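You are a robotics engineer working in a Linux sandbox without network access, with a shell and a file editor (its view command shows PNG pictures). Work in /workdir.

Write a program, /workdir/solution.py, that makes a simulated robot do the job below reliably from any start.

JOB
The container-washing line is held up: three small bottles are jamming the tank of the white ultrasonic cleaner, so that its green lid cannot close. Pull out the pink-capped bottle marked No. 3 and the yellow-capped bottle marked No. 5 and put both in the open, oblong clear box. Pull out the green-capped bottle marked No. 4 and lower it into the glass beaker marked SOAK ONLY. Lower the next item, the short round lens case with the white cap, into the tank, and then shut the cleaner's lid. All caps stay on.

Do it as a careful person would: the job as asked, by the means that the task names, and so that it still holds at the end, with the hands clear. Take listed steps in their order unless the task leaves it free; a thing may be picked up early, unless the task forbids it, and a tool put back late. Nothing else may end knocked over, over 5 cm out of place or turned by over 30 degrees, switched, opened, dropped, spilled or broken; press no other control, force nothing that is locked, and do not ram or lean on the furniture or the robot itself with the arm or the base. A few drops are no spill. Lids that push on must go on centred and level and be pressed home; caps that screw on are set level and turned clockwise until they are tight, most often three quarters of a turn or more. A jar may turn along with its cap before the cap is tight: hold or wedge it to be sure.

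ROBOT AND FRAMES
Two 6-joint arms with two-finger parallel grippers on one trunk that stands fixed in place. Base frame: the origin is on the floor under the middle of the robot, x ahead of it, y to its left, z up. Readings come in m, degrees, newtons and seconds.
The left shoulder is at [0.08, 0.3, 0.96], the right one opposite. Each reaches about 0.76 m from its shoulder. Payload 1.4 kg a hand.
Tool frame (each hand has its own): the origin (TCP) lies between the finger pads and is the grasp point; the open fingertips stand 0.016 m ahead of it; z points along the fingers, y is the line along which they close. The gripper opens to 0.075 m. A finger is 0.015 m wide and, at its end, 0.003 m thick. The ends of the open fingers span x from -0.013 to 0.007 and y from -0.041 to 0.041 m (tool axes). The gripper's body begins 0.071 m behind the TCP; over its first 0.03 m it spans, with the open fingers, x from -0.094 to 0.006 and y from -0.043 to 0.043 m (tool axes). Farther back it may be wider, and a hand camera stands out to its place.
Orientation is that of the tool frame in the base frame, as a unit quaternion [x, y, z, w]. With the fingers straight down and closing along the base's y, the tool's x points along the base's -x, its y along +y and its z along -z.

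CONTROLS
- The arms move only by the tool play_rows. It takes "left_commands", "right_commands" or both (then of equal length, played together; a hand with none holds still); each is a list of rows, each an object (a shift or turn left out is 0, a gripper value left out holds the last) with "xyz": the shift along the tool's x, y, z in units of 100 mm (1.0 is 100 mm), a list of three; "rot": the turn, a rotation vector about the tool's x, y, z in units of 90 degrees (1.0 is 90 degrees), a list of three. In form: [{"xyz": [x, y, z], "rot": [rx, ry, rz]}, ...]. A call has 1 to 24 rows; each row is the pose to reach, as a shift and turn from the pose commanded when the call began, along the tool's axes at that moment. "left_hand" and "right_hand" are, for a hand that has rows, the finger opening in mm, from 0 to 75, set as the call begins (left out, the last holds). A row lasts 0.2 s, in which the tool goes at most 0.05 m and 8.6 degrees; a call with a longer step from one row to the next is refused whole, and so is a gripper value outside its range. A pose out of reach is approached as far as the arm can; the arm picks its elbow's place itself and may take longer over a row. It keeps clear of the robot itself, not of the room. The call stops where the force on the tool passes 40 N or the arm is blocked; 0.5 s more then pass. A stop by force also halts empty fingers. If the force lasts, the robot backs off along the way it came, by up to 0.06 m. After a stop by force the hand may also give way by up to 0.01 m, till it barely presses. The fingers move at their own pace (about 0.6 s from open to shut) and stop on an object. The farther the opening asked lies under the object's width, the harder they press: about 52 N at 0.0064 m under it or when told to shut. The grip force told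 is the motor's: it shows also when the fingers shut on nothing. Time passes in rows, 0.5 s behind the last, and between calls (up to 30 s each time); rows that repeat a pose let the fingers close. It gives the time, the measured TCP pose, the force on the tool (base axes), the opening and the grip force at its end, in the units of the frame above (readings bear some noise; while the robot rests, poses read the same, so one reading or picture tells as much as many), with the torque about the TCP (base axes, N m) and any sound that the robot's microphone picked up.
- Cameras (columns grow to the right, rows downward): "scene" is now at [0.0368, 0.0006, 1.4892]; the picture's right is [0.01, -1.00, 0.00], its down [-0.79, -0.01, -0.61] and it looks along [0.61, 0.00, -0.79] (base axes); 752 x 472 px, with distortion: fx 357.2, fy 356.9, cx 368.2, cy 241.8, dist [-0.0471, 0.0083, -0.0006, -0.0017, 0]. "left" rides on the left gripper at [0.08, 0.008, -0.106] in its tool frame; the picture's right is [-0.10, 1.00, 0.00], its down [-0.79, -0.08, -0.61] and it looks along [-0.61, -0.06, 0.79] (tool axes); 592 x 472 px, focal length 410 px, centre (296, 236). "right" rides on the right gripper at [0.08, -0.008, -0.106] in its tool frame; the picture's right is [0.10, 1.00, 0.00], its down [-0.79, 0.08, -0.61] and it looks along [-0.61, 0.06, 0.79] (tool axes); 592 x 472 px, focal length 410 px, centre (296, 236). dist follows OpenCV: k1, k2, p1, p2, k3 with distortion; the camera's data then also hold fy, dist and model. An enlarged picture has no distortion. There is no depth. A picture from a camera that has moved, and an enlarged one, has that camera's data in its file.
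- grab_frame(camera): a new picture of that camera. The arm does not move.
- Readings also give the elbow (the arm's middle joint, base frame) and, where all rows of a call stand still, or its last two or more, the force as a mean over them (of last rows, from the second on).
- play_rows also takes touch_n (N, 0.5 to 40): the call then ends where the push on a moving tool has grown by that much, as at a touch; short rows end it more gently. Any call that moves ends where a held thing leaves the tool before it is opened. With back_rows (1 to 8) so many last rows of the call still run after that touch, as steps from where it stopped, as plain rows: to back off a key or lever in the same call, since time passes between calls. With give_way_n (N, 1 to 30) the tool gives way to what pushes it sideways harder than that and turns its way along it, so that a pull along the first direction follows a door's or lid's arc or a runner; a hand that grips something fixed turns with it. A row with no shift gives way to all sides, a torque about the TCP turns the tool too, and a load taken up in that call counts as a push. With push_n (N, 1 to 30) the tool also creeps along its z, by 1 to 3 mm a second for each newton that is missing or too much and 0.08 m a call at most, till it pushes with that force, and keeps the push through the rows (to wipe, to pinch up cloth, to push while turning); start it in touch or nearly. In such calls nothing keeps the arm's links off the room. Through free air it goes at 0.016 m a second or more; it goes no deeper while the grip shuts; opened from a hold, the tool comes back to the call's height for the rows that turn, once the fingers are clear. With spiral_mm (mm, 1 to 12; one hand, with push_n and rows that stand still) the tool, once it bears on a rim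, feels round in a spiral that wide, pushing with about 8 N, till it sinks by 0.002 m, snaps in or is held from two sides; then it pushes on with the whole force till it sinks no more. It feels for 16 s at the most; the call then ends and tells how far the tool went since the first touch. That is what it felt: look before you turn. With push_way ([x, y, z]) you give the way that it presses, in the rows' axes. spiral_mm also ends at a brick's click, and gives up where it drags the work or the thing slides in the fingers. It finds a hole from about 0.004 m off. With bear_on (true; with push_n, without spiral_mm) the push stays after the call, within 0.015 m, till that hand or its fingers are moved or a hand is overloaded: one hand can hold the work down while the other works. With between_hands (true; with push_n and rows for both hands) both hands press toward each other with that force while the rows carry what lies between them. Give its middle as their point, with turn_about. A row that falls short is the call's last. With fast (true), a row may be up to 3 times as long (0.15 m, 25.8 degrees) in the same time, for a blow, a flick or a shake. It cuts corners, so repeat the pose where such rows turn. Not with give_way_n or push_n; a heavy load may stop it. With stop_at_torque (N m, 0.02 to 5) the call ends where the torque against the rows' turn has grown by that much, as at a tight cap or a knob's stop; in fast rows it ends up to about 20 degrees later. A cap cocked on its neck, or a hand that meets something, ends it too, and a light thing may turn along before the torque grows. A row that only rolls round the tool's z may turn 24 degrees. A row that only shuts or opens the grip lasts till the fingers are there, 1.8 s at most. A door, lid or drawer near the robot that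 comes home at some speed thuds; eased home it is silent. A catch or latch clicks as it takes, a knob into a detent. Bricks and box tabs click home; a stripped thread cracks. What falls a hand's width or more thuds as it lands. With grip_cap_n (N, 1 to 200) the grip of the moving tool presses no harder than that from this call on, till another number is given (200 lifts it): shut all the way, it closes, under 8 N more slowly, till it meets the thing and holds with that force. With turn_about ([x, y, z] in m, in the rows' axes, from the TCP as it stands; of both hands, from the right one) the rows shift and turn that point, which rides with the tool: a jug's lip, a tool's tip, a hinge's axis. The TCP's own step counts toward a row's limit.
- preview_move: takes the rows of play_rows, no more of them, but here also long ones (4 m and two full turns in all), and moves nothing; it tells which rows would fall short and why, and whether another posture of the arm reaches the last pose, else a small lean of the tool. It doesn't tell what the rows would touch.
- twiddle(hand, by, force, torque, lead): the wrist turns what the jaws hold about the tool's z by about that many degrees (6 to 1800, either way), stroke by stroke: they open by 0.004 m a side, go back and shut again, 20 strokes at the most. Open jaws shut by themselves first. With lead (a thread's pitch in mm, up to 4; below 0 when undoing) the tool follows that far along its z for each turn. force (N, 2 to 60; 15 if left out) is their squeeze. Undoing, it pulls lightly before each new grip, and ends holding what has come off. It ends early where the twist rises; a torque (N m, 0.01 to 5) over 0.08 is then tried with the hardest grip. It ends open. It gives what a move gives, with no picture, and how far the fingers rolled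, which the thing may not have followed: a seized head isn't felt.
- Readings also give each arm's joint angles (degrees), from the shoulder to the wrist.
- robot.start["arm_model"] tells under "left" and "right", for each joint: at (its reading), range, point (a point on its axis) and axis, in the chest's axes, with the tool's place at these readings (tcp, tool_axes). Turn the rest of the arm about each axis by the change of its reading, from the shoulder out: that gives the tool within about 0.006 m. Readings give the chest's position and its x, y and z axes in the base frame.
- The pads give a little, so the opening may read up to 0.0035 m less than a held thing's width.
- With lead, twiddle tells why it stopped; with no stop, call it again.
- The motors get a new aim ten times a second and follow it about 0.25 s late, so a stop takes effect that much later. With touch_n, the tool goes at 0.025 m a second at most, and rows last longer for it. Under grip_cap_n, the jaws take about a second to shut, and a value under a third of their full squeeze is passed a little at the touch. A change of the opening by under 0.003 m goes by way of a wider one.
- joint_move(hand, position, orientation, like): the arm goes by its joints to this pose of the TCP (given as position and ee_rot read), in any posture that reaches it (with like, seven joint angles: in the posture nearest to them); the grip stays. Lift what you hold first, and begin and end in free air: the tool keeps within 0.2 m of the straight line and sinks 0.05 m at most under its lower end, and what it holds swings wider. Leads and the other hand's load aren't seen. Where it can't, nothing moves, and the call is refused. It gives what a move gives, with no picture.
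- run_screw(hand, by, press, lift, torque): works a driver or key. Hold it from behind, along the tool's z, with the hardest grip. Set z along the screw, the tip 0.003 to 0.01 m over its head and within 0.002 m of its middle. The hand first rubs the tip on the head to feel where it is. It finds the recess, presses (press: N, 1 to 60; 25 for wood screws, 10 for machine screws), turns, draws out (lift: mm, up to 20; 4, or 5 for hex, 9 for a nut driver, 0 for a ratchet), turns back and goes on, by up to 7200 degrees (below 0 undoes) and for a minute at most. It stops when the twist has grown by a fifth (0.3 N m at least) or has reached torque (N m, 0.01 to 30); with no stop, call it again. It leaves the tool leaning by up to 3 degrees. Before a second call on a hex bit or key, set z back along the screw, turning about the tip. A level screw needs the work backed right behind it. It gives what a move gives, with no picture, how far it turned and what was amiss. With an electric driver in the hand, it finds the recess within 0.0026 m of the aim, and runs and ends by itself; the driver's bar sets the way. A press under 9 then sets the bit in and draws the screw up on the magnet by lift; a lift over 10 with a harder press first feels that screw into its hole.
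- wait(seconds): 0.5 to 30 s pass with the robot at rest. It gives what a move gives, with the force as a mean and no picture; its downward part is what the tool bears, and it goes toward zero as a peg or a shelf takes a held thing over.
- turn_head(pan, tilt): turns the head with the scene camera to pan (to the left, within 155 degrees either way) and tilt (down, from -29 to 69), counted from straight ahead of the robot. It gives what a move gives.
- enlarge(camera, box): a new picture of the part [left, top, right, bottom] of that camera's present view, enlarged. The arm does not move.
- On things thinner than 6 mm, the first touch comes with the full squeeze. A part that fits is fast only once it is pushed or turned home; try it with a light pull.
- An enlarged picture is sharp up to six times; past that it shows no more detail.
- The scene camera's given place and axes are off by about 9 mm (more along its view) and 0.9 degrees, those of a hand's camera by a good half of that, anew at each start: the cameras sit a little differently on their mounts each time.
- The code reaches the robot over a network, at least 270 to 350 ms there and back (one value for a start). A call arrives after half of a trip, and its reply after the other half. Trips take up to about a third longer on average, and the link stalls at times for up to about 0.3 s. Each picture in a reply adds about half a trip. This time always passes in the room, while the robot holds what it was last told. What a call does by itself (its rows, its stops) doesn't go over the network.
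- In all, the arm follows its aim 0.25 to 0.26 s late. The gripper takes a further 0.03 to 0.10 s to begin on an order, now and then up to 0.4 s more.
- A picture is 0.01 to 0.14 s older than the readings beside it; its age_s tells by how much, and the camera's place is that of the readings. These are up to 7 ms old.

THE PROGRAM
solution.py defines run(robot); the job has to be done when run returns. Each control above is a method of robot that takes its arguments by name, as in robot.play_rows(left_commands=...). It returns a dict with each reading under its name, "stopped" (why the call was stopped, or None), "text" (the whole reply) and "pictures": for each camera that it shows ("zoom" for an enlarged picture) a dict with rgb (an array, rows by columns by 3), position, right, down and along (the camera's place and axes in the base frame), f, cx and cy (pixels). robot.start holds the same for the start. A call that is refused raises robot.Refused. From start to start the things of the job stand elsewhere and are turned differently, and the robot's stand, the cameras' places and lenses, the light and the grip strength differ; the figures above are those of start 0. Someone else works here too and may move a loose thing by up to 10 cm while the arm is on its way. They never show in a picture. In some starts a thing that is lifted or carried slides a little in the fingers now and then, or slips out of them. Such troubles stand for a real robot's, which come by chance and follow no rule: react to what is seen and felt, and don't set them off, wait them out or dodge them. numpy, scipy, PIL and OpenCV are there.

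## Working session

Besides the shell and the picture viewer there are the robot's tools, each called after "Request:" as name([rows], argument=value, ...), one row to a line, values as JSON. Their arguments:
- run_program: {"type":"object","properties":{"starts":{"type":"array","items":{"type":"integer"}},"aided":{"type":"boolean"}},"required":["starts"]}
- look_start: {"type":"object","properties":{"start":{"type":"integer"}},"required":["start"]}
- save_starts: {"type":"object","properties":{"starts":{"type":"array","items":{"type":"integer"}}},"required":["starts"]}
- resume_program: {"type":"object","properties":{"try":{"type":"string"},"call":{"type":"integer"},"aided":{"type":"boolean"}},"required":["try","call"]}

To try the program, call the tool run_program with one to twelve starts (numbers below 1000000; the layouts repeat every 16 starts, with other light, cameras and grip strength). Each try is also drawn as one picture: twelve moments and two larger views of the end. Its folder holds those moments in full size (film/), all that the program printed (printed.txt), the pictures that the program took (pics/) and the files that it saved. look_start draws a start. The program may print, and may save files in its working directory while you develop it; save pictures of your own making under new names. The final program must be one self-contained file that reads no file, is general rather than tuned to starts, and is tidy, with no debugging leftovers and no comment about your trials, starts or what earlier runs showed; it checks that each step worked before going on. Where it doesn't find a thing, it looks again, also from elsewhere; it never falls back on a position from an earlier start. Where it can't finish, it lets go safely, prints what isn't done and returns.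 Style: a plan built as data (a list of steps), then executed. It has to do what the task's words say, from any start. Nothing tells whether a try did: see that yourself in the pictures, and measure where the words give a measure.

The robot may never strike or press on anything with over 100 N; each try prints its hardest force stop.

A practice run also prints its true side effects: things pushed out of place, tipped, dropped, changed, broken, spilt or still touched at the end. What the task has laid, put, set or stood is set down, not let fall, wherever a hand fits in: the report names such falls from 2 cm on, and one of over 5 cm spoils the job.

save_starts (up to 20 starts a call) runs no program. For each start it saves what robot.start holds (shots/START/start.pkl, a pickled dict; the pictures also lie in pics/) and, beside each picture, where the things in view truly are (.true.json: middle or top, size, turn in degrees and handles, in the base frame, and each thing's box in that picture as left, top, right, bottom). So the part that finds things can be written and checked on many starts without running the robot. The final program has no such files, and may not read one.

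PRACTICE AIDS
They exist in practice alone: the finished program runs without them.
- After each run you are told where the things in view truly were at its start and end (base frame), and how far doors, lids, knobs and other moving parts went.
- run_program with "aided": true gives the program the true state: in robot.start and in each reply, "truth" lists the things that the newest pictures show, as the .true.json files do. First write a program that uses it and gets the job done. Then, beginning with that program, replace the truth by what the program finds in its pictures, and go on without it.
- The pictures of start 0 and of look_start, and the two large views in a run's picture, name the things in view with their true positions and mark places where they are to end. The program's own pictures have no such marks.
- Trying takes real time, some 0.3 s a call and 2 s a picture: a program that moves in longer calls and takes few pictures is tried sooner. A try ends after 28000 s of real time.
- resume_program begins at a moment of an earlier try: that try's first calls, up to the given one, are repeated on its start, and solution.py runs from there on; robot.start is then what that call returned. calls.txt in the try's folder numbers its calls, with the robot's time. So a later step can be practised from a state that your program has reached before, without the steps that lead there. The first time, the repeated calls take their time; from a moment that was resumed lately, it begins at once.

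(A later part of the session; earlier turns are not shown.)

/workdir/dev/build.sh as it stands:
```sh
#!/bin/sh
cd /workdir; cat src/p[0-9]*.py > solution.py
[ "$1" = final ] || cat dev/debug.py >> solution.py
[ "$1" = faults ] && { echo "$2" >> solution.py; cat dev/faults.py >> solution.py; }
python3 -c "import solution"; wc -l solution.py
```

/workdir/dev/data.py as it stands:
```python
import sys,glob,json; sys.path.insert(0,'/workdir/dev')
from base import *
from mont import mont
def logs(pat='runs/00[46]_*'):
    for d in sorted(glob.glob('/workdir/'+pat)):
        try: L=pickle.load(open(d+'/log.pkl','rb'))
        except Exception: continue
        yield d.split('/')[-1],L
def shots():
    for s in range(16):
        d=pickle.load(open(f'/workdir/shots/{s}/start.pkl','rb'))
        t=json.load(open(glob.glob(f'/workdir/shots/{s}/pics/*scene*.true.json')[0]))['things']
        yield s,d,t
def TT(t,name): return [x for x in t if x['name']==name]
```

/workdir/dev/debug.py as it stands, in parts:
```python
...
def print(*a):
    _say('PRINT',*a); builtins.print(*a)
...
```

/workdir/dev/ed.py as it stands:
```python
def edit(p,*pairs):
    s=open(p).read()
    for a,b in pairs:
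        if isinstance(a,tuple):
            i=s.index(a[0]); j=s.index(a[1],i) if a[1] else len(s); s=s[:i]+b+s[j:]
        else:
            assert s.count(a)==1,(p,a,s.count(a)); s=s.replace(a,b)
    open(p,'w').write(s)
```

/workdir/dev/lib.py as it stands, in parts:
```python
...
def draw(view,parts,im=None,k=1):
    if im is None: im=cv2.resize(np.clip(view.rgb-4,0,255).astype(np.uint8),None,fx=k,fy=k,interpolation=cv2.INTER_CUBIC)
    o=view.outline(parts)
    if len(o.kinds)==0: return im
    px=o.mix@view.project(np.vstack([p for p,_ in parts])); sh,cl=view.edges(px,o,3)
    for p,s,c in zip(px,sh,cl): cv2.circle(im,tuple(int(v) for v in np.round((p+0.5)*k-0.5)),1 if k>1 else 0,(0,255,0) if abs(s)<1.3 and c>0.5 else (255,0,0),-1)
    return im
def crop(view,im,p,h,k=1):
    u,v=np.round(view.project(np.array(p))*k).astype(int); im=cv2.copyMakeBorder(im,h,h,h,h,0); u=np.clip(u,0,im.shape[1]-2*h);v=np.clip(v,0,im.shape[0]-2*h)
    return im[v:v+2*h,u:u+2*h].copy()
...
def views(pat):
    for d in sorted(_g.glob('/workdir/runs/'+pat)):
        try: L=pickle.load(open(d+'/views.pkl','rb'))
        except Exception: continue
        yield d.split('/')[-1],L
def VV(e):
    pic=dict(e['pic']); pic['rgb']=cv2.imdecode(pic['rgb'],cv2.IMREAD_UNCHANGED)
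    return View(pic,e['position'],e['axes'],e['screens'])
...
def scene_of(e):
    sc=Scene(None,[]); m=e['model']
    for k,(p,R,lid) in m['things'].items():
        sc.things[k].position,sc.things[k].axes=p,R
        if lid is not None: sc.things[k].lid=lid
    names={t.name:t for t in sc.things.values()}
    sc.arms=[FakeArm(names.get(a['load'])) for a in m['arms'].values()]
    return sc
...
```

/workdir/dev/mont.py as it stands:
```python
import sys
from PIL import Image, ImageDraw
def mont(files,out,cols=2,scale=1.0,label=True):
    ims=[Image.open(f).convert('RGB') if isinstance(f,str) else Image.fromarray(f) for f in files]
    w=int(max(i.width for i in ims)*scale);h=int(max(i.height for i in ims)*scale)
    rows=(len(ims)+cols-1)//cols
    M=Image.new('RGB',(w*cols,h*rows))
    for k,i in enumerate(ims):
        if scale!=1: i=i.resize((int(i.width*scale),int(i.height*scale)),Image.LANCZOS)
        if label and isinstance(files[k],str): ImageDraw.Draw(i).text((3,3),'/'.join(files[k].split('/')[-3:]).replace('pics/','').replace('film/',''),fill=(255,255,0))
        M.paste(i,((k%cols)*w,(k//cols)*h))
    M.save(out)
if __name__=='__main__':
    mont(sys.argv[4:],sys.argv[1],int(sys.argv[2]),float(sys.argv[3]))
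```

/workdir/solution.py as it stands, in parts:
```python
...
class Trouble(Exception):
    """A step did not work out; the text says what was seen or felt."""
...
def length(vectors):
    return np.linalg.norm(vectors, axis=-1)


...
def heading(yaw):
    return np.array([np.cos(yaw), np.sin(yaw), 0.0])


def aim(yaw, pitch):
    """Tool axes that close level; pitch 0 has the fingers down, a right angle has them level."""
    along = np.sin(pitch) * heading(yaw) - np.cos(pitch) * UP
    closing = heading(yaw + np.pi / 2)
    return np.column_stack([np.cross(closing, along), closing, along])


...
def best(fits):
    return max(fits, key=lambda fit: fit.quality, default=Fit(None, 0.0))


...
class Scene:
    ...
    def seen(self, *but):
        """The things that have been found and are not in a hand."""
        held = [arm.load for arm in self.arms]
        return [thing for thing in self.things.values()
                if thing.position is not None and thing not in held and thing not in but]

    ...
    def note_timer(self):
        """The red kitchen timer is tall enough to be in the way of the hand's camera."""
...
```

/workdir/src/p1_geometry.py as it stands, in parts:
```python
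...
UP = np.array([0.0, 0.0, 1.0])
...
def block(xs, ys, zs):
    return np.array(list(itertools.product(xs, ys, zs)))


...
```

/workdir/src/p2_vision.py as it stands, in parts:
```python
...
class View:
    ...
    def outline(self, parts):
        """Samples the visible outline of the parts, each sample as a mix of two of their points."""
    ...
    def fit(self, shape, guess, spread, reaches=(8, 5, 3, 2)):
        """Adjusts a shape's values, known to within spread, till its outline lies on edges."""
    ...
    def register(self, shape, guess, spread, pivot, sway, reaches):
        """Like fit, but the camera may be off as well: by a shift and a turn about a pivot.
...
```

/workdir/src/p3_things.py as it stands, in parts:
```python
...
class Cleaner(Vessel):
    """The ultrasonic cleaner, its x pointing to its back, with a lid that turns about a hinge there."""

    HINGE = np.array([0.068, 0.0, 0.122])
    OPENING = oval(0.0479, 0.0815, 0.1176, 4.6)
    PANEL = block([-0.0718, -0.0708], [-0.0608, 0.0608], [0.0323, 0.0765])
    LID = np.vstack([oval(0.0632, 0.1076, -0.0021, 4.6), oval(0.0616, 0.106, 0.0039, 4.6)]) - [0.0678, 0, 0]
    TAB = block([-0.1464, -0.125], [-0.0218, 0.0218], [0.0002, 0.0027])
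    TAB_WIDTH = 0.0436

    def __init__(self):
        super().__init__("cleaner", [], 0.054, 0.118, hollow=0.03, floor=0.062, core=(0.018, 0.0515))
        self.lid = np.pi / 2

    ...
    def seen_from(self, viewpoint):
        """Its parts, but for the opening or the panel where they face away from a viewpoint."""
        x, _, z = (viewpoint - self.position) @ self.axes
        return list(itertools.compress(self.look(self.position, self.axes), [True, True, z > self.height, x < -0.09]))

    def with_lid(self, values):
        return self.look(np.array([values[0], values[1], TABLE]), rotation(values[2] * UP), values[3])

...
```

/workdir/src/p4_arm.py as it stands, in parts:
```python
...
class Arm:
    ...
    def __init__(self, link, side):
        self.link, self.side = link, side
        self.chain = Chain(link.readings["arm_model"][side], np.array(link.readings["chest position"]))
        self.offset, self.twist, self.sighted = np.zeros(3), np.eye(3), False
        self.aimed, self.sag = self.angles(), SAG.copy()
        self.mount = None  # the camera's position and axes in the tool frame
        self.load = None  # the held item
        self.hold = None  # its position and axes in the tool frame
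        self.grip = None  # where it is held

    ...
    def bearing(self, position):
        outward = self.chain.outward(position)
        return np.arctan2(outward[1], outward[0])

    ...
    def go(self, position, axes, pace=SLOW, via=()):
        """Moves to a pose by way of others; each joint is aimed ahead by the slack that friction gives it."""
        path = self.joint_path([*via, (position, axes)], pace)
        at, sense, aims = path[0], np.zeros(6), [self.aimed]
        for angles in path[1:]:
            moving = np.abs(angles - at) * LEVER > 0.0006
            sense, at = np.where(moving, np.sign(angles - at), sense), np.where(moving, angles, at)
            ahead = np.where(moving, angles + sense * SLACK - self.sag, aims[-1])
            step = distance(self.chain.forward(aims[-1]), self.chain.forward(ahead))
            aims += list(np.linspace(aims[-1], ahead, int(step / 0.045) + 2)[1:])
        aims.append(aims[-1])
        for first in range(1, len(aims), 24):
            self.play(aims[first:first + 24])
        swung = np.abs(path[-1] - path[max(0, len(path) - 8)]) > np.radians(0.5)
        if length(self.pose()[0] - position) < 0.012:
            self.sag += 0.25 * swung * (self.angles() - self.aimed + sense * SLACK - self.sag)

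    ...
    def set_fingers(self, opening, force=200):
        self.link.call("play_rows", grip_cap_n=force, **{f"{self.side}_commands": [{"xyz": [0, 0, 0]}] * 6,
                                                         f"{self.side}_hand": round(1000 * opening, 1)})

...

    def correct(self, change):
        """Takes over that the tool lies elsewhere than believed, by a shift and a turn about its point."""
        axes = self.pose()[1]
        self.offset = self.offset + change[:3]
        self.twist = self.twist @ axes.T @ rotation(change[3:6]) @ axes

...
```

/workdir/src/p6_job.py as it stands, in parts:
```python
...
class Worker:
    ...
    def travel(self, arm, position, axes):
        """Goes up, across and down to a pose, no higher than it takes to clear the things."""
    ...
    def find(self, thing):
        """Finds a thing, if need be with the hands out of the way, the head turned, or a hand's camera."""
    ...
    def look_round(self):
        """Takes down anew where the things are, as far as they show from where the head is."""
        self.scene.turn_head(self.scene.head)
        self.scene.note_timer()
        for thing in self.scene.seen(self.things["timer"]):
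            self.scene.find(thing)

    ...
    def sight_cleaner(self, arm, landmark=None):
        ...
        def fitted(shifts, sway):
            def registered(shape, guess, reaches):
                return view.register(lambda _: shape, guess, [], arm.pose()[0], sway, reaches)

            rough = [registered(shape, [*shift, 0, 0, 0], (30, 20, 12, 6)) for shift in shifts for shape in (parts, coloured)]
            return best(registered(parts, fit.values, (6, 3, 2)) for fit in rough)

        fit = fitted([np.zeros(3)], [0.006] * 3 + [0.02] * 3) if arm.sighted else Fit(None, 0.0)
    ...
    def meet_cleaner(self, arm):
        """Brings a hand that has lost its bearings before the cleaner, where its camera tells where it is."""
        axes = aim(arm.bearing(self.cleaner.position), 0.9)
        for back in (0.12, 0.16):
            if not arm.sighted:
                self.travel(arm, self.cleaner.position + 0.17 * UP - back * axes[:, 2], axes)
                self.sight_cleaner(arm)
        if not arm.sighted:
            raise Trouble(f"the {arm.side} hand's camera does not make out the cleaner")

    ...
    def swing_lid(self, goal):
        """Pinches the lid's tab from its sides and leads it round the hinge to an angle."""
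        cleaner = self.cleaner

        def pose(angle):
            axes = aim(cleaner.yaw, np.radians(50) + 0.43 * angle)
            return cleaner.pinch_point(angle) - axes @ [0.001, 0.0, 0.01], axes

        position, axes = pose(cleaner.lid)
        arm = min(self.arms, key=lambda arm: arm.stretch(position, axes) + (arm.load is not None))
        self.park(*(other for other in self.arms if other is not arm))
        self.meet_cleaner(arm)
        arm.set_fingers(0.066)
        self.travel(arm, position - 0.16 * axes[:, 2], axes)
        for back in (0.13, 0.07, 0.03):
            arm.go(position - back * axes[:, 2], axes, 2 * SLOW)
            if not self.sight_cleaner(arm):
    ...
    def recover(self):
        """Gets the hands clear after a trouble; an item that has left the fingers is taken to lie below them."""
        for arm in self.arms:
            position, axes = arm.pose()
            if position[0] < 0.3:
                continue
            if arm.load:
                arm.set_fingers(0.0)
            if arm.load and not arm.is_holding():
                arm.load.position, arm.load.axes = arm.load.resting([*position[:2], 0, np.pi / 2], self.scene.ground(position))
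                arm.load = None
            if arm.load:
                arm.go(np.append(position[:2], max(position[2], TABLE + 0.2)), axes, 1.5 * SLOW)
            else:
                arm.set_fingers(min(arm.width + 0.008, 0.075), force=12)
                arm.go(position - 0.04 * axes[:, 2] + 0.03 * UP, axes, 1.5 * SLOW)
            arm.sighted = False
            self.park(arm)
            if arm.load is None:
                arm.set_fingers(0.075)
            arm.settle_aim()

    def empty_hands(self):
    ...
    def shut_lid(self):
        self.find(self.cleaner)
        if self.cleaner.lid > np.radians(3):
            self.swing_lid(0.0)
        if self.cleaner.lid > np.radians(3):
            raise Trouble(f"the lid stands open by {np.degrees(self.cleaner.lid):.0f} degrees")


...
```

View /tmp/m.png

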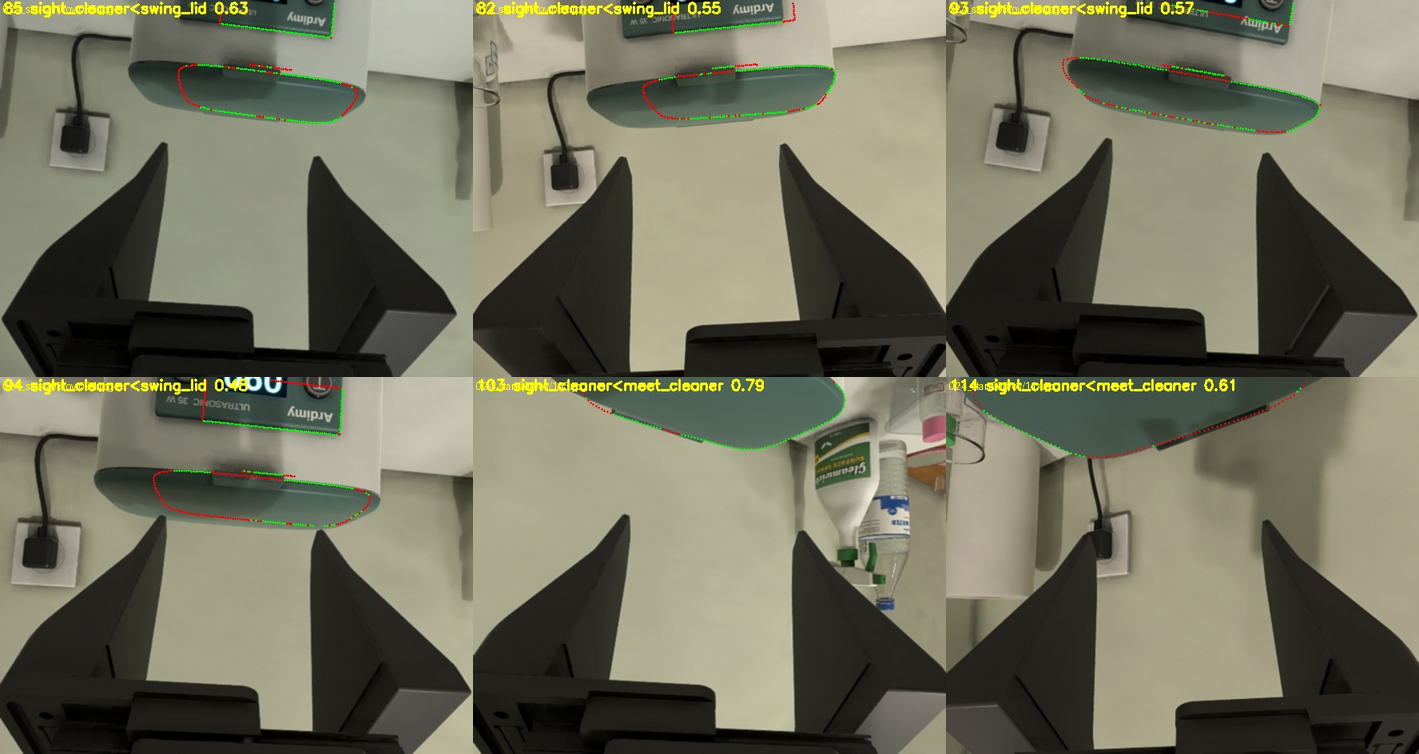

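```bash
cd /workdir && python3 - <<'EOF'
import json,glob
f=sorted(glob.glob('shots/0/pics/*scene*.true.json'))[0]
for t in json.load(open(f)) if isinstance(json.load(open(f)),list) else json.load(open(f))['things']:
    if 'cleaner' in t['name']: print(t)
EOF
cat dev/lib.py
```

```text
{'name': 'ultrasonic cleaner', 'centre': [0.602, 0.04, 0.859], 'size': [0.214, 0.138, 0.118], 'yaw': -90.0, 'tilt': 0, 'foot_top_z': [0.8, 0.918], 'box': [304, 172, 399, 245]}
{'name': 'ultrasonic cleaner lid', 'centre': [0.667, 0.04, 0.99], 'handles': [[0.665, 0.04, 1.062]], 'moves': 'turns', 'axis': [0.0, 1.0, 0.0], 'pivot': [0.668, 0.04, 0.922], 'now': 88.0, 'shut_open': [0.0, 105.0], 'box': [300, 118, 400, 173]}
{'name': 'ultrasonic cleaner time key', 'centre': [0.532, 0.084, 0.853], 'handles': [[0.53, 0.084, 0.853]], 'moves': 'slides', 'axis': [1.0, 0.0, 0.0], 'now': -0.0, 'shut_open': [0.0, 0.002], 'box': [329, 231, 338, 237]}
{'name': 'ultrasonic cleaner start key', 'centre': [0.532, -0.004, 0.853], 'handles': [[0.53, -0.004, 0.853]], 'moves': 'slides', 'axis': [1.0, 0.0, 0.0], 'now': -0.0, 'shut_open': [0.0, 0.002], 'box': [366, 230, 375, 237]}
import sys; sys.path.insert(0,'/workdir/dev')
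from data import *
import glob as _g
for _f in sorted(_g.glob('/workdir/src/p*.py')): exec(compile(open(_f).read(),_f,'exec'))
def V(pic): return View(pic,np.array(pic['position'],float),np.column_stack([pic['right'],pic['down'],pic['along']]))
def draw(view,parts,im=None,k=1):
    if im is None: im=cv2.resize(np.clip(view.rgb-4,0,255).astype(np.uint8),None,fx=k,fy=k,interpolation=cv2.INTER_CUBIC)
    o=view.outline(parts)
    if len(o.kinds)==0: return im
    px=o.mix@view.project(np.vstack([p for p,_ in parts])); sh,cl=view.edges(px,o,3)
    for p,s,c in zip(px,sh,cl): cv2.circle(im,tuple(int(v) for v in np.round((p+0.5)*k-0.5)),1 if k>1 else 0,(0,255,0) if abs(s)<1.3 and c>0.5 else (255,0,0),-1)
    return im
def crop(view,im,p,h,k=1):
    u,v=np.round(view.project(np.array(p))*k).astype(int); im=cv2.copyMakeBorder(im,h,h,h,h,0); u=np.clip(u,0,im.shape[1]-2*h);v=np.clip(v,0,im.shape[0]-2*h)
    return im[v:v+2*h,u:u+2*h].copy()
def tool(e,h):
    s=e['state'] if 'state' in e else e
    return np.array(s[h+'_position']),Rot.from_quat(s[h+'_ee_rot']).as_matrix()
np.set_printoptions(suppress=True,linewidth=200,precision=4)
def views(pat):
    for d in sorted(_g.glob('/workdir/runs/'+pat)):
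        try: L=pickle.load(open(d+'/views.pkl','rb'))
        except Exception: continue
        yield d.split('/')[-1],L
def VV(e):
    pic=dict(e['pic']); pic['rgb']=cv2.imdecode(pic['rgb'],cv2.IMREAD_UNCHANGED)
    return View(pic,e['position'],e['axes'],e['screens'])
def pose_of(e,side):
    a=e['model']['arms'][side]; p,R=tool(e,side); return p+a['offset'],R@a['twist']
def holder(e):
    for s,a in (e['model'] or {'arms':{}})['arms'].items():
        if a['load']: return s,a
    return None,None
class FakeArm:
    def __init__(s,load=None): s.load=load
def scene_of(e):
    sc=Scene(None,[]); m=e['model']
    for k,(p,R,lid) in m['things'].items():
        sc.things[k].position,sc.things[k].axes=p,R
        if lid is not None: sc.things[k].lid=lid
    names={t.name:t for t in sc.things.values()}
    sc.arms=[FakeArm(names.get(a['load'])) for a in m['arms'].values()]
    return sc
def centre_of(v,z=0.84): return v.on_level(v.centre*0+v.size/2,z)
```

```bash
cd /workdir && cat > /tmp/a.py <<'EOF'
import sys; sys.path.insert(0,'/workdir/dev')
from lib import *
from mont import mont
ims=[]
for name,L in views('024*'):
    n=0
    for i,e in enumerate(L):
        if 'sight_cleaner<swing_lid' in e['tag'] and e['model']['things']['cleaner'][2]<0.1 and n<1:
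            n+=1; v=VV(e); sc=scene_of(e); c=sc.cleaner
            im=draw(v,c.seen_from(v.position),k=2)
            ims.append(im[:520]); print(name,i,v.position-c.position)
    for i,e in enumerate(L):
        if e['tag'].startswith('view<_setf2') and name[-3:] in('210',):
            print(i,e['tag']); v=VV(e); ims.append(cv2.resize(np.clip(v.rgb,0,255).astype(np.uint8),None,fx=2,fy=2)[:520])
mont(ims[:4],'/tmp/m.png',2,0.7)
EOF
python3 /tmp/a.py
```

```text
024_start208 82 [-0.3074  0.0144  0.2181]
024_start210 85 [-0.3177 -0.0151  0.2202]
024_start211 80 [-0.3131  0.0081  0.2182]
024_start215 87 [-0.3059 -0.0146  0.2189]
```

View /tmp/m.png

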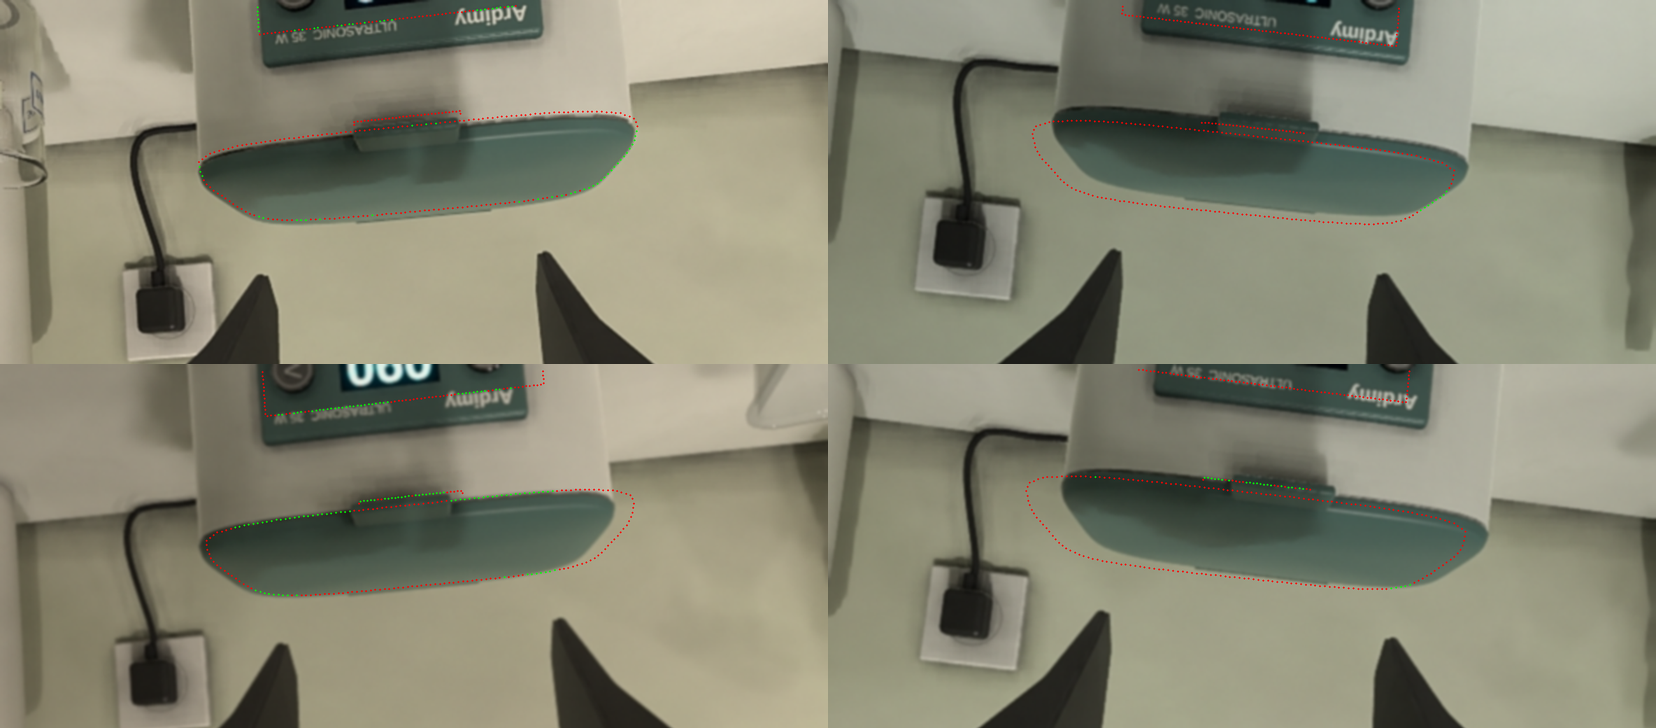

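```bash
cd /workdir && cat > /tmp/a.py <<'EOF'
import sys; sys.path.insert(0,'/workdir/dev')
from lib import *
from mont import mont
ims=[]
for name,L in views('024_start21[05]'):
    for want in (1.5,0.0):
        for i,e in enumerate(L):
            if 'find_cleaner' in e['tag'] and abs(e['model']['things']['cleaner'][2]-want)<0.1:
                v=VV(e); sc=scene_of(e); c=sc.cleaner
                im=draw(v,c.seen_from(v.position),k=2); ims.append(crop(v,im,c.position+0.09*UP,300,2)); break
mont(ims[:4],'/tmp/m.png',4,0.7)
EOF
python3 /tmp/a.py
```

```text
(no output)
```

View /tmp/m.png

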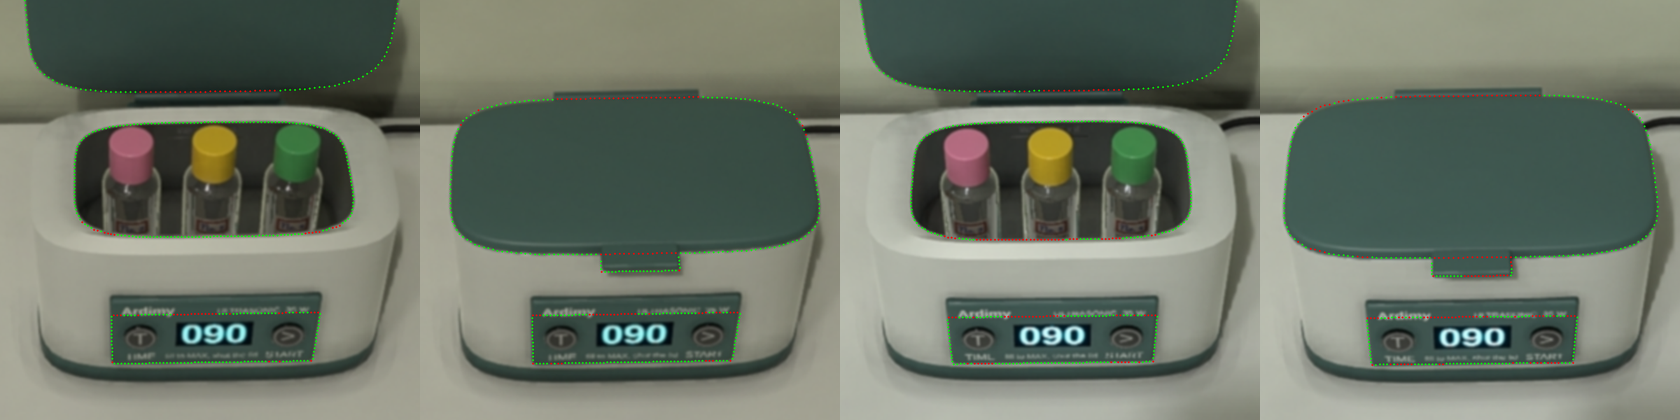

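```bash
cd /workdir && cat > /tmp/a.py <<'EOF'
import sys; sys.path.insert(0,'/workdir/dev')
from lib import *
R=[];H=[]
for name,L in views('02[34]*'):
    n=0
    for i,e in enumerate(L):
        if 'find_cleaner' in e['tag'] and n<2:
            n+=1; v=VV(e); sc=scene_of(e); c=sc.cleaner
            def shape(x):
                Cleaner.PANEL=block([-0.0718,-0.069],[-x[6],x[6]],[x[5],x[4]]); return c.with_lid(x[:4])
            f=v.fit(shape,[*c.position[:2],c.yaw,c.lid,0.091,0.032,0.061],[0.003,0.003,0.02,0.05,0.003,0.003,0.003],(6,4,3,2))
            R.append([*f.values[4:],f.quality])
R=np.array(R); print(np.median(R,0),R.std(0))
for name,L in views('02[134]*'):
    for i,e in enumerate(L):
        if 'sight_cleaner' in e['tag']:
            v=VV(e); sc=scene_of(e); c=sc.cleaner
            Cleaner.PANEL=block([-0.0718,-0.069],[-0.061,0.061],[0.032,0.091])
            o=v.outline(c.seen_from(v.position)); o2=v.outline(c.seen_from(v.position)[:-1])
            if (v.position-c.position)[0]<-0.09 and len(o.kinds)-len(o2.kinds)>60:
                def shape(x):
                    Cleaner.PANEL=block([x[2],x[2]+0.003],[-x[1],x[1]],[0.032,x[0]]); return c.seen_from(v.position)
                f=v.register(shape,[0]*6+[0.091,0.061,-0.0718],[0.003,0.002,0.002],v.position+0.13*v.axes[:,2],[0.008]*3+[0.03]*3,(30,20,12,6,3,2))
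                if f.quality>0.6: H.append([*f.values[6:],f.quality,c.lid]); print(name,i,e['tag'],np.round(1000*f.values[:3]),np.round(1000*f.values[6:],1),round(f.quality,2))
H=np.array(H); print(np.median(H,0),H.std(0))
EOF
python3 /tmp/a.py | tail -40
```

```text
[0.0914 0.0321 0.0609 0.8586] [0.0003 0.0003 0.0001 0.02  ]
021_start163 55 sight_cleaner<pick [ 1. -2.  2.] [ 87.6  60.4 -71.8] 0.67
021_start163 56 sight_cleaner<sight_item [ 1. -2.  2.] [ 87.5  60.4 -71.8] 0.67
021_start163 121 sight_cleaner<pick [ 4. -0.  1.] [ 87.2  60.9 -72.1] 0.68
021_start163 122 sight_cleaner<sight_item [ 4. -0.  1.] [ 87.1  60.8 -72.1] 0.69
021_start163 123 sight_cleaner<sight_item [-2. -3.  4.] [ 87.   60.6 -72. ] 0.62
023_start203 38 sight_cleaner<pick [-1.  0. -2.] [ 91.   61.  -71.8] 0.61
023_start206 57 sight_cleaner<pick [ 0.  2. -2.] [ 86.7  58.9 -68.1] 0.78
024_start208 82 sight_cleaner<swing_lid [-3.  2. -5.] [ 88.6  59.5 -71.9] 0.69
024_start208 93 sight_cleaner<swing_lid [ 7. -1. -5.] [ 88.4  59.3 -71.9] 0.71
024_start208 94 sight_cleaner<swing_lid [-5. -4.  3.] [ 88.3  58.7 -71.7] 0.64
024_start208 104 sight_cleaner<swing_lid [-9. 23.  0.] [ 87.5  59.4 -72.3] 0.61
024_start208 115 sight_cleaner<swing_lid [2. 1. 2.] [ 88.9  59.1 -72. ] 0.7
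024_start208 116 sight_cleaner<swing_lid [-0.  6.  2.] [ 88.2  58.5 -71.6] 0.63
024_start210 85 sight_cleaner<swing_lid [-3. -3.  6.] [ 89.4  60.  -71.8] 0.75
024_start211 80 sight_cleaner<swing_lid [-10.   4.  -0.] [ 88.8  59.6 -71.9] 0.72
024_start211 91 sight_cleaner<swing_lid [-2.  1.  0.] [ 88.7  59.8 -72. ] 0.71
024_start211 116 sight_cleaner<swing_lid [-6.  0. -8.] [ 87.2  61.3 -72.5] 0.6
024_start211 128 sight_cleaner<swing_lid [ 43. -14.  -8.] [ 89.1  60.5 -72.2] 0.63
024_start211 129 sight_cleaner<swing_lid [-11.  -0.  -6.] [ 87.5  60.5 -72.2] 0.63
024_start211 141 sight_cleaner<swing_lid [ 41. -13. -11.] [ 88.8  62.8 -73. ] 0.64
024_start211 142 sight_cleaner<swing_lid [-4. -1. -8.] [ 87.4  61.1 -72.4] 0.62
024_start215 42 sight_cleaner<pick [-1. -2. -1.] [ 91.   61.  -71.8] 0.77
024_start215 87 sight_cleaner<swing_lid [-7. -6.  5.] [ 88.7  59.7 -71.9] 0.71
024_start215 98 sight_cleaner<swing_lid [-32.  13.   1.] [ 88.8  59.5 -72.2] 0.78
024_start215 99 sight_cleaner<swing_lid [-4.  4.  2.] [ 88.7  58.8 -71.7] 0.65
[ 0.0884  0.06   -0.0719  0.6724  0.0005] [0.0011 0.001  0.0008 0.054  0.719 ]
```

```bash
cd /workdir && cat > /tmp/e.py <<'EOF'
import sys; sys.path.insert(0,'dev')
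from ed import edit
edit('src/p3_things.py',
('block([-0.0718, -0.0708], [-0.0608, 0.0608], [0.0323, 0.0765])','block([-0.0718, -0.0662], [-0.0605, 0.0605], [0.032, 0.0885])'))
edit('src/p4_arm.py',
('''        self.offset, self.twist, self.sighted = np.zeros(3), np.eye(3), False
        self.aimed,''','''        self.offset, self.twist, self.sighted = np.zeros(3), np.eye(3), False
        self.aimed,'''),
('''        swung = np.abs(path[-1] - path[max(0, len(path) - 8)]) > np.radians(0.5)
        if length(self.pose()[0] - position) < 0.012:
''','''        short = length(self.pose()[0] - position)
        if short > 0.025:
            raise Trouble(f"something is in the {self.side} hand's way")
        if short < 0.012:
            swung = np.abs(path[-1] - path[max(0, len(path) - 8)]) > np.radians(0.5)
'''),
('''    def correct(self, change):''','''    def may_be_off_by(self, change):
        """Whether a shift and turn of the tool is as small as the readings' errors are."""
        return (length(change[:3]) < (0.018 if self.sighted else 0.035) and length(self.offset + change[:3]) < 0.04
                and length(change[3:6]) < 0.18)

    def correct(self, change):'''))
edit('src/p6_job.py',
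('''        self.scene.note_timer()
        for thing in self.scene.seen(self.things["timer"]):''','''        self.find(self.cleaner)
        self.scene.note_timer()
        for thing in self.scene.seen(self.cleaner, self.things["timer"]):'''),
('''            return best(registered(parts, fit.values, (6, 3, 2)) for fit in rough)
''','''            fine = (registered(parts, fit.values, (6, 3, 2)) for fit in rough)
            return best(fit for fit in fine if arm.may_be_off_by(fit.values))
'''),
('''        axes = aim(arm.bearing(self.cleaner.position), 0.9)
        for back in (0.12, 0.16):
            if not arm.sighted:
                self.travel(arm, self.cleaner.position + 0.17 * UP - back * axes[:, 2], axes)
''','''        cleaner = self.cleaner
        axes = aim(arm.bearing(cleaner.position), 0.9)
        middle = cleaner.position + 0.17 * UP - 0.06 * np.cos(cleaner.lid) * (heading(cleaner.yaw) + UP)
        for back in (0.12, 0.16):
            if not arm.sighted:
                self.travel(arm, middle - back * axes[:, 2], axes)
'''),
('''            if arm.load is None:
                arm.set_fingers(0.075)
''','''            if arm.load is None:
                arm.set_fingers(0.075)
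                arm.offset, arm.twist = np.zeros(3), np.eye(3)
'''))
EOF
python3 /tmp/e.py && sed -i "s/^FAULTS.*//" solution.py && dev/build.sh faults "FAULTS=[[('lid','case')],[('blind','case'),('blind','pink')]]; ROWS=16; TILTS=[0]; SALT=1"
cat > /tmp/a.py <<'EOF'
import sys; sys.path.insert(0,'/workdir/dev')
from lib import *
Q=[]
for name,L in views('02[34]*'):
    n=0
    for i,e in enumerate(L):
        if 'find_cleaner' in e['tag'] and e['model']['things']['cleaner'][0] is not None:
            v=VV(e); sc=scene_of(e); c=sc.cleaner; n+=1
            if n>3 and c.lid>1: continue
            f=v.fit(c.with_lid,[*c.position[:2],c.yaw,c.lid],[0.01,0.01,0.05,0.2],(20,12,6,3,2)); Q.append([*(f.values-[*c.position[:2],c.yaw,c.lid]),f.quality])
Q=np.array(Q); print(np.percentile(Q,[10,50,90],axis=0))
EOF
python3 /tmp/a.py
```

```text
1716 solution.py
[[-0.0002 -0.0001 -0.0011 -0.0592  0.3132]
 [ 0.      0.      0.0004 -0.0006  0.8356]
 [ 0.0057  0.0048  0.0298  0.0002  0.8669]]
```

Request:
run_program(starts=[208,210,211,215], aided=true)

```text
start 208: the program ran to its end; ended at 766 s after 380 calls; force stops 0; side effects: none; picture: runs/025_start208/film.png
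truly, at the start (base frame, m): travel bottle middle [0.6, 0.088, 0.902], turned -90.0 degrees; travel box middle [0.493, 0.336, 0.83], turned 35.0 degrees; travel bottle middle [0.6, 0.04, 0.902], turned -90.0 degrees; travel bottle middle [0.6, -0.008, 0.902], turned -90.0 degrees; soaking beaker middle [0.588, -0.207, 0.847], turned 70.0 degrees; lens case middle [0.44, -0.04, 0.818], turned -90.0 degrees; ultrasonic cleaner middle [0.602, 0.04, 0.859], turned -90.0 degrees; ultrasonic cleaner lid middle [0.667, 0.04, 0.99], turned to 88.0 degrees (shut 0.0, open 105.0); dial middle [0.47, -0.33, 0.848], turned to 0.0 degrees (shut 0.0, open 355.0); kitchen timer middle [0.47, -0.33, 0.817], turned -90.0 degrees; ultrasonic cleaner time key middle [0.532, 0.084, 0.853], slid to -0.0 (shut 0.0, open 0.002); sponge middle [0.47, 0.54, 0.816]; lens case cap middle [0.44, -0.04, 0.833], turned -90.0 degrees; travel bottle cap middle [0.6, 0.088, 0.935], turned -90.0 degrees; kitchen roll middle [0.7, -0.33, 0.915], turned -90.0 degrees; spray bottle trigger middle [0.663, 0.42, 1.025], turned to -0.0 degrees (shut 0.0, open 20.0)
truly, at the end (base frame, m): travel bottle middle [0.517, 0.349, 0.844], turned -19.0 degrees; travel box middle [0.493, 0.336, 0.83], turned 35.0 degrees; travel bottle middle [0.473, 0.319, 0.844], turned -21.0 degrees; soaking beaker middle [0.588, -0.207, 0.847], turned 70.0 degrees; ultrasonic cleaner middle [0.601, 0.04, 0.859], turned -89.0 degrees; ultrasonic cleaner lid middle [0.599, 0.04, 0.924], turned to -0.0 degrees (shut 0.0, open 105.0); travel bottle cap middle [0.473, 0.319, 0.877], turned -21.0 degrees; dial middle [0.47, -0.33, 0.848], turned to 0.0 degrees (shut 0.0, open 355.0); travel bottle cap middle [0.517, 0.349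, 0.877], turned -19.0 degrees; kitchen timer middle [0.47, -0.33, 0.817], turned -90.0 degrees; sponge middle [0.47, 0.54, 0.816]; spray bottle trigger middle [0.663, 0.42, 1.025], turned to -0.0 degrees (shut 0.0, open 20.0); travel bottle cap middle [0.589, -0.207, 0.877], turned -113.0 degrees; spray bottle middle [0.7, 0.42, 0.935], turned 0.0 degrees; kitchen roll middle [0.7, -0.33, 0.915], turned -90.0 degrees; ultrasonic cleaner time key middle [0.531, 0.084, 0.853], slid to -0.0 (shut 0.0, open 0.002)
truly, parts that move: ultrasonic cleaner lid turns from 0 (shut) to 105 (open) degrees: 88 at the start, -0 to 88 on the way, -0 at the end; dial turns from 0 (shut) to 355 (open) degrees: 0 at the start, 0 to 0 on the way, 0 at the end; ultrasonic cleaner time key slides from 0 (shut) to 2 (open) mm: -0 at the start, -0 to -0 on the way, -0 at the end; spray bottle trigger turns from 0 (shut) to 20 (open) degrees: -0 at the start, -0 to -0 on the way, -0 at the end; ultrasonic cleaner start key slides from 0 (shut) to 2 (open) mm: -0 at the start, -0 to -0 on the way, -0 at the end; top sideboard drawer slides from 0 (shut) to 308 (open) mm: 0 at the start, 0 to 0 on the way, 0 at the end
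Trouble (put the pink-capped bottle No. 3 in the clear box): the pink-capped bottle is not where it was seen
Trouble (lower the lens case into the tank): the left arm was stopped: stopped in row 3 (left hand): the held thing left the tool; the commanded pose is now the measured one
Trouble (lower the lens case into the tank): the left hand stays 13 mm from its goal
Trouble (lower the lens case into the tank): the left arm was stopped: stopped in row 24 (left hand): the held thing left the tool; the commanded pose is now the measured one
Trouble (lower the lens case into the tank): the left arm was stopped: stopped in row 24 (left hand): the held thing left the tool; the commanded pose is now the measured one
The job is done.

start 210: the program ran to its end; ended at 526 s after 274 calls; force stops 0; side effects: none; picture: runs/025_start210/film.png
truly, at the start (base frame, m): travel bottle middle [0.65, -0.012, 0.902], turned -90.0 degrees; travel box middle [0.506, 0.2, 0.83], turned -109.0 degrees; travel bottle middle [0.65, -0.06, 0.902], turned -90.0 degrees; travel bottle middle [0.65, -0.108, 0.902], turned -90.0 degrees; soaking beaker middle [0.521, -0.248, 0.847], turned 44.0 degrees; lens case middle [0.49, -0.14, 0.818], turned -90.0 degrees; ultrasonic cleaner middle [0.652, -0.06, 0.859], turned -90.0 degrees; ultrasonic cleaner lid middle [0.717, -0.06, 0.99], turned to 88.0 degrees (shut 0.0, open 105.0); dial middle [0.52, -0.43, 0.848], turned to 0.0 degrees (shut 0.0, open 355.0); kitchen timer middle [0.52, -0.43, 0.817], turned -90.0 degrees; lens case cap middle [0.49, -0.14, 0.833], turned -90.0 degrees; sponge middle [0.52, 0.44, 0.816]; ultrasonic cleaner start key middle [0.582, -0.104, 0.853], slid to -0.0 (shut 0.0, open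 0.002); travel bottle cap middle [0.65, -0.108, 0.935], turned -90.0 degrees; ultrasonic cleaner time key middle [0.582, -0.016, 0.853], slid to -0.0 (shut 0.0, open 0.002); spray bottle trigger middle [0.713, 0.32, 1.025], turned to -0.0 degrees (shut 0.0, open 20.0)
truly, at the end (base frame, m): travel bottle middle [0.512, 0.232, 0.844], turned -34.0 degrees; travel box middle [0.506, 0.2, 0.83], turned -109.0 degrees; travel bottle middle [0.491, 0.171, 0.844], turned -42.0 degrees; soaking beaker middle [0.521, -0.248, 0.847], turned 44.0 degrees; ultrasonic cleaner middle [0.651, -0.06, 0.859], turned -89.0 degrees; ultrasonic cleaner lid middle [0.65, -0.06, 0.924], turned to -0.0 degrees (shut 0.0, open 105.0); dial middle [0.52, -0.43, 0.848], turned to 0.0 degrees (shut 0.0, open 355.0); kitchen timer middle [0.52, -0.43, 0.817], turned -90.0 degrees; sponge middle [0.52, 0.44, 0.816]; travel bottle cap middle [0.512, 0.232, 0.877], turned -34.0 degrees; travel bottle cap middle [0.52, -0.246, 0.877], turned -97.0 degrees; travel bottle cap middle [0.491, 0.171, 0.877], turned -42.0 degrees; spray bottle trigger middle [0.713, 0.32, 1.025], turned to -0.0 degrees (shut 0.0, open 20.0)
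truly, parts that move: ultrasonic cleaner lid turns from 0 (shut) to 105 (open) degrees: 88 at the start, -0 to 91.4 on the way, -0 at the end; dial turns from 0 (shut) to 355 (open) degrees: 0 at the start, 0 to 0 on the way, 0 at the end; ultrasonic cleaner start key slides from 0 (shut) to 2 (open) mm: -0 at the start, -0 to -0 on the way, -0 at the end; ultrasonic cleaner time key slides from 0 (shut) to 2 (open) mm: -0 at the start, -0 to -0 on the way, -0 at the end; spray bottle trigger turns from 0 (shut) to 20 (open) degrees: -0 at the start, -0 to -0 on the way, -0 at the end; top sideboard drawer slides from 0 (shut) to 308 (open) mm: 0 at the start, 0 to 0 on the way, 0 at the end
Trouble (lower the lens case into the tank): the right arm was stopped: stopped in row 4 (right hand): the held thing left the tool; the commanded pose is now the measured one
Trouble (lower the lens case into the tank): the lens case is not to be seen
The job is done.

start 211: the program ran to its end; ended at 468 s after 240 calls; force stops 0; side effects: none; picture: runs/025_start211/film.png
truly, at the start (base frame, m): travel bottle middle [0.65, 0.088, 0.902], turned -90.0 degrees; travel box middle [0.556, 0.274, 0.83], turned 14.0 degrees; travel bottle middle [0.65, 0.04, 0.902], turned -90.0 degrees; travel bottle middle [0.65, -0.008, 0.902], turned -90.0 degrees; soaking beaker middle [0.495, -0.147, 0.847], turned 76.0 degrees; ultrasonic cleaner middle [0.652, 0.04, 0.859], turned -90.0 degrees; ultrasonic cleaner lid middle [0.717, 0.04, 0.99], turned to 88.0 degrees (shut 0.0, open 105.0); dial middle [0.52, -0.33, 0.848], turned to 0.0 degrees (shut 0.0, open 355.0); kitchen timer middle [0.52, -0.33, 0.817], turned -90.0 degrees; sponge middle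 [0.52, 0.54, 0.816]; lens case cap middle [0.49, -0.04, 0.833], turned -90.0 degrees; ultrasonic cleaner time key middle [0.582, 0.084, 0.853], slid to -0.0 (shut 0.0, open 0.002); travel bottle cap middle [0.65, 0.088, 0.935], turned -90.0 degrees; ultrasonic cleaner start key middle [0.582, -0.004, 0.853], slid to -0.0 (shut 0.0, open 0.002); kitchen roll middle [0.75, -0.33, 0.915], turned -90.0 degrees; top sideboard drawer middle [0.561, 0.11, 0.631], slid to 0.0 (shut 0.0, open 0.308)
truly, at the end (base frame, m): travel bottle middle [0.59, 0.277, 0.844], turned -28.0 degrees; travel box middle [0.556, 0.274, 0.83], turned 14.0 degrees; travel bottle middle [0.539, 0.262, 0.844], turned -42.0 degrees; travel bottle middle [0.491, -0.147, 0.844], turned -107.0 degrees; soaking beaker middle [0.495, -0.147, 0.847], turned 76.0 degrees; ultrasonic cleaner middle [0.651, 0.04, 0.859], turned -91.0 degrees; ultrasonic cleaner lid middle [0.649, 0.04, 0.924], turned to -0.0 degrees (shut 0.0, open 105.0); dial middle [0.52, -0.33, 0.848], turned to 0.0 degrees (shut 0.0, open 355.0); kitchen timer middle [0.52, -0.33, 0.817], turned -90.0 degrees; travel bottle cap middle [0.539, 0.262, 0.877], turned -42.0 degrees; sponge middle [0.52, 0.54, 0.816]; travel bottle cap middle [0.491, -0.147, 0.877], turned -107.0 degrees; travel bottle cap middle [0.59, 0.277, 0.877], turned -28.0 degrees; spray bottle trigger middle [0.713, 0.42, 1.025], turned to -0.0 degrees (shut 0.0, open 20.0)
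truly, parts that move: ultrasonic cleaner lid turns from 0 (shut) to 105 (open) degrees: 88 at the start, -0 to 91.9 on the way, -0 at the end; dial turns from 0 (shut) to 355 (open) degrees: 0 at the start, 0 to 0 on the way, 0 at the end; ultrasonic cleaner time key slides from 0 (shut) to 2 (open) mm: -0 at the start, -0 to -0 on the way, -0 at the end; ultrasonic cleaner start key slides from 0 (shut) to 2 (open) mm: -0 at the start, -0 to -0 on the way, -0 at the end; top sideboard drawer slides from 0 (shut) to 308 (open) mm: 0 at the start, 0 to 0 on the way, 0 at the end; spray bottle trigger turns from 0 (shut) to 20 (open) degrees: -0 at the start, -0 to -0 on the way, -0 at the end
Trouble (lower the lens case into the tank): the lens case is not to be seen
The job is done.

start 215: the program ran to its end; ended at 704 s after 337 calls; force stops 0; side effects: none; picture: runs/025_start215/film.png
truly, at the start (base frame, m): travel bottle middle [0.6, 0.038, 0.902], turned -90.0 degrees; travel box middle [0.573, 0.305, 0.83], turned -89.0 degrees; travel bottle middle [0.6, -0.01, 0.902], turned -90.0 degrees; travel bottle middle [0.6, -0.058, 0.902], turned -90.0 degrees; soaking beaker middle [0.419, -0.245, 0.847], turned -178.0 degrees; lens case middle [0.44, -0.09, 0.818], turned -90.0 degrees; ultrasonic cleaner middle [0.602, -0.01, 0.859], turned -90.0 degrees; ultrasonic cleaner lid middle [0.667, -0.01, 0.99], turned to 88.0 degrees (shut 0.0, open 105.0); dial middle [0.47, -0.38, 0.848], turned to 0.0 degrees (shut 0.0, open 355.0); kitchen timer middle [0.47, -0.38, 0.817], turned -90.0 degrees; sponge middle [0.47, 0.49, 0.816]; lens case cap middle [0.44, -0.09, 0.833], turned -90.0 degrees; ultrasonic cleaner time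 key middle [0.532, 0.034, 0.853], slid to -0.0 (shut 0.0, open 0.002); spray bottle trigger middle [0.663, 0.37, 1.025], turned to -0.0 degrees (shut 0.0, open 20.0); spray bottle middle [0.7, 0.37, 0.935], turned 0.0 degrees; ultrasonic cleaner start key middle [0.532, -0.054, 0.853], slid to -0.0 (shut 0.0, open 0.002)
truly, at the end (base frame, m): travel bottle middle [0.568, 0.332, 0.844], turned -19.0 degrees; travel box middle [0.573, 0.305, 0.83], turned -89.0 degrees; travel bottle middle [0.569, 0.272, 0.844], turned -20.0 degrees; travel bottle middle [0.417, -0.245, 0.844], turned -106.0 degrees; soaking beaker middle [0.419, -0.245, 0.847], turned -178.0 degrees; lens case middle [0.44, -0.09, 0.818], turned -90.0 degrees; ultrasonic cleaner middle [0.599, -0.011, 0.859], turned -88.0 degrees; ultrasonic cleaner lid middle [0.597, -0.011, 0.924], turned to -0.0 degrees (shut 0.0, open 105.0); dial middle [0.47, -0.38, 0.848], turned to 0.0 degrees (shut 0.0, open 355.0); travel bottle cap middle [0.417, -0.245, 0.877], turned -106.0 degrees; kitchen timer middle [0.47, -0.38, 0.817], turned -90.0 degrees; sponge middle [0.47, 0.49, 0.816]; travel bottle cap middle [0.568, 0.332, 0.877], turned -19.0 degrees; travel bottle cap middle [0.569, 0.272, 0.877], turned -20.0 degrees; spray bottle trigger middle [0.663, 0.37, 1.025], turned to -0.0 degrees (shut 0.0, open 20.0); lens case cap middle [0.44, -0.09, 0.833], turned -90.0 degrees
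truly, parts that move: ultrasonic cleaner lid turns from 0 (shut) to 105 (open) degrees: 88 at the start, -0 to 88 on the way, -0 at the end; dial turns from 0 (shut) to 355 (open) degrees: 0 at the start, 0 to 0 on the way, 0 at the end; ultrasonic cleaner time key slides from 0 (shut) to 2 (open) mm: -0 at the start, -0 to -0 on the way, -0 at the end; spray bottle trigger turns from 0 (shut) to 20 (open) degrees: -0 at the start, -0 to -0 on the way, -0 at the end; ultrasonic cleaner start key slides from 0 (shut) to 2 (open) mm: -0 at the start, -0 to -0 on the way, -0 at the end; kitchen scale tare button slides from 0 (shut) to 2 (open) mm: -0 at the start, -0 to -0 on the way, -0 at the end; top sideboard drawer slides from 0 (shut) to 308 (open) mm: 0 at the start, 0 to 0 on the way, 0 at the end
Trouble (lower the lens case into the tank): the right arm was stopped: stopped in row 24 (right hand): the held thing left the tool; the commanded pose is now the measured one
Trouble (lower the lens case into the tank): the right arm was stopped: stopped in row 3 (right hand): the held thing left the tool; the commanded pose is now the measured one
Trouble (lower the lens case into the tank): the fingers closed to 0 mm, which is not the lid's tab
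Trouble (lower the lens case into the tank): the right arm was stopped: stopped in row 4 (right hand): the held thing left the tool; the commanded pose is now the measured one
Trouble (lower the lens case into the tank): the right arm was stopped: stopped in row 24 (right hand): the held thing left the tool; the commanded pose is now the measured one
Trouble (lower the lens case into the tank): the right arm was stopped: stopped in row 24 (right hand): the held thing left the tool; the commanded pose is now the measured one
Not done: lower the lens case into the tank; check that everything is in its place; shut the cleaner's lid
```

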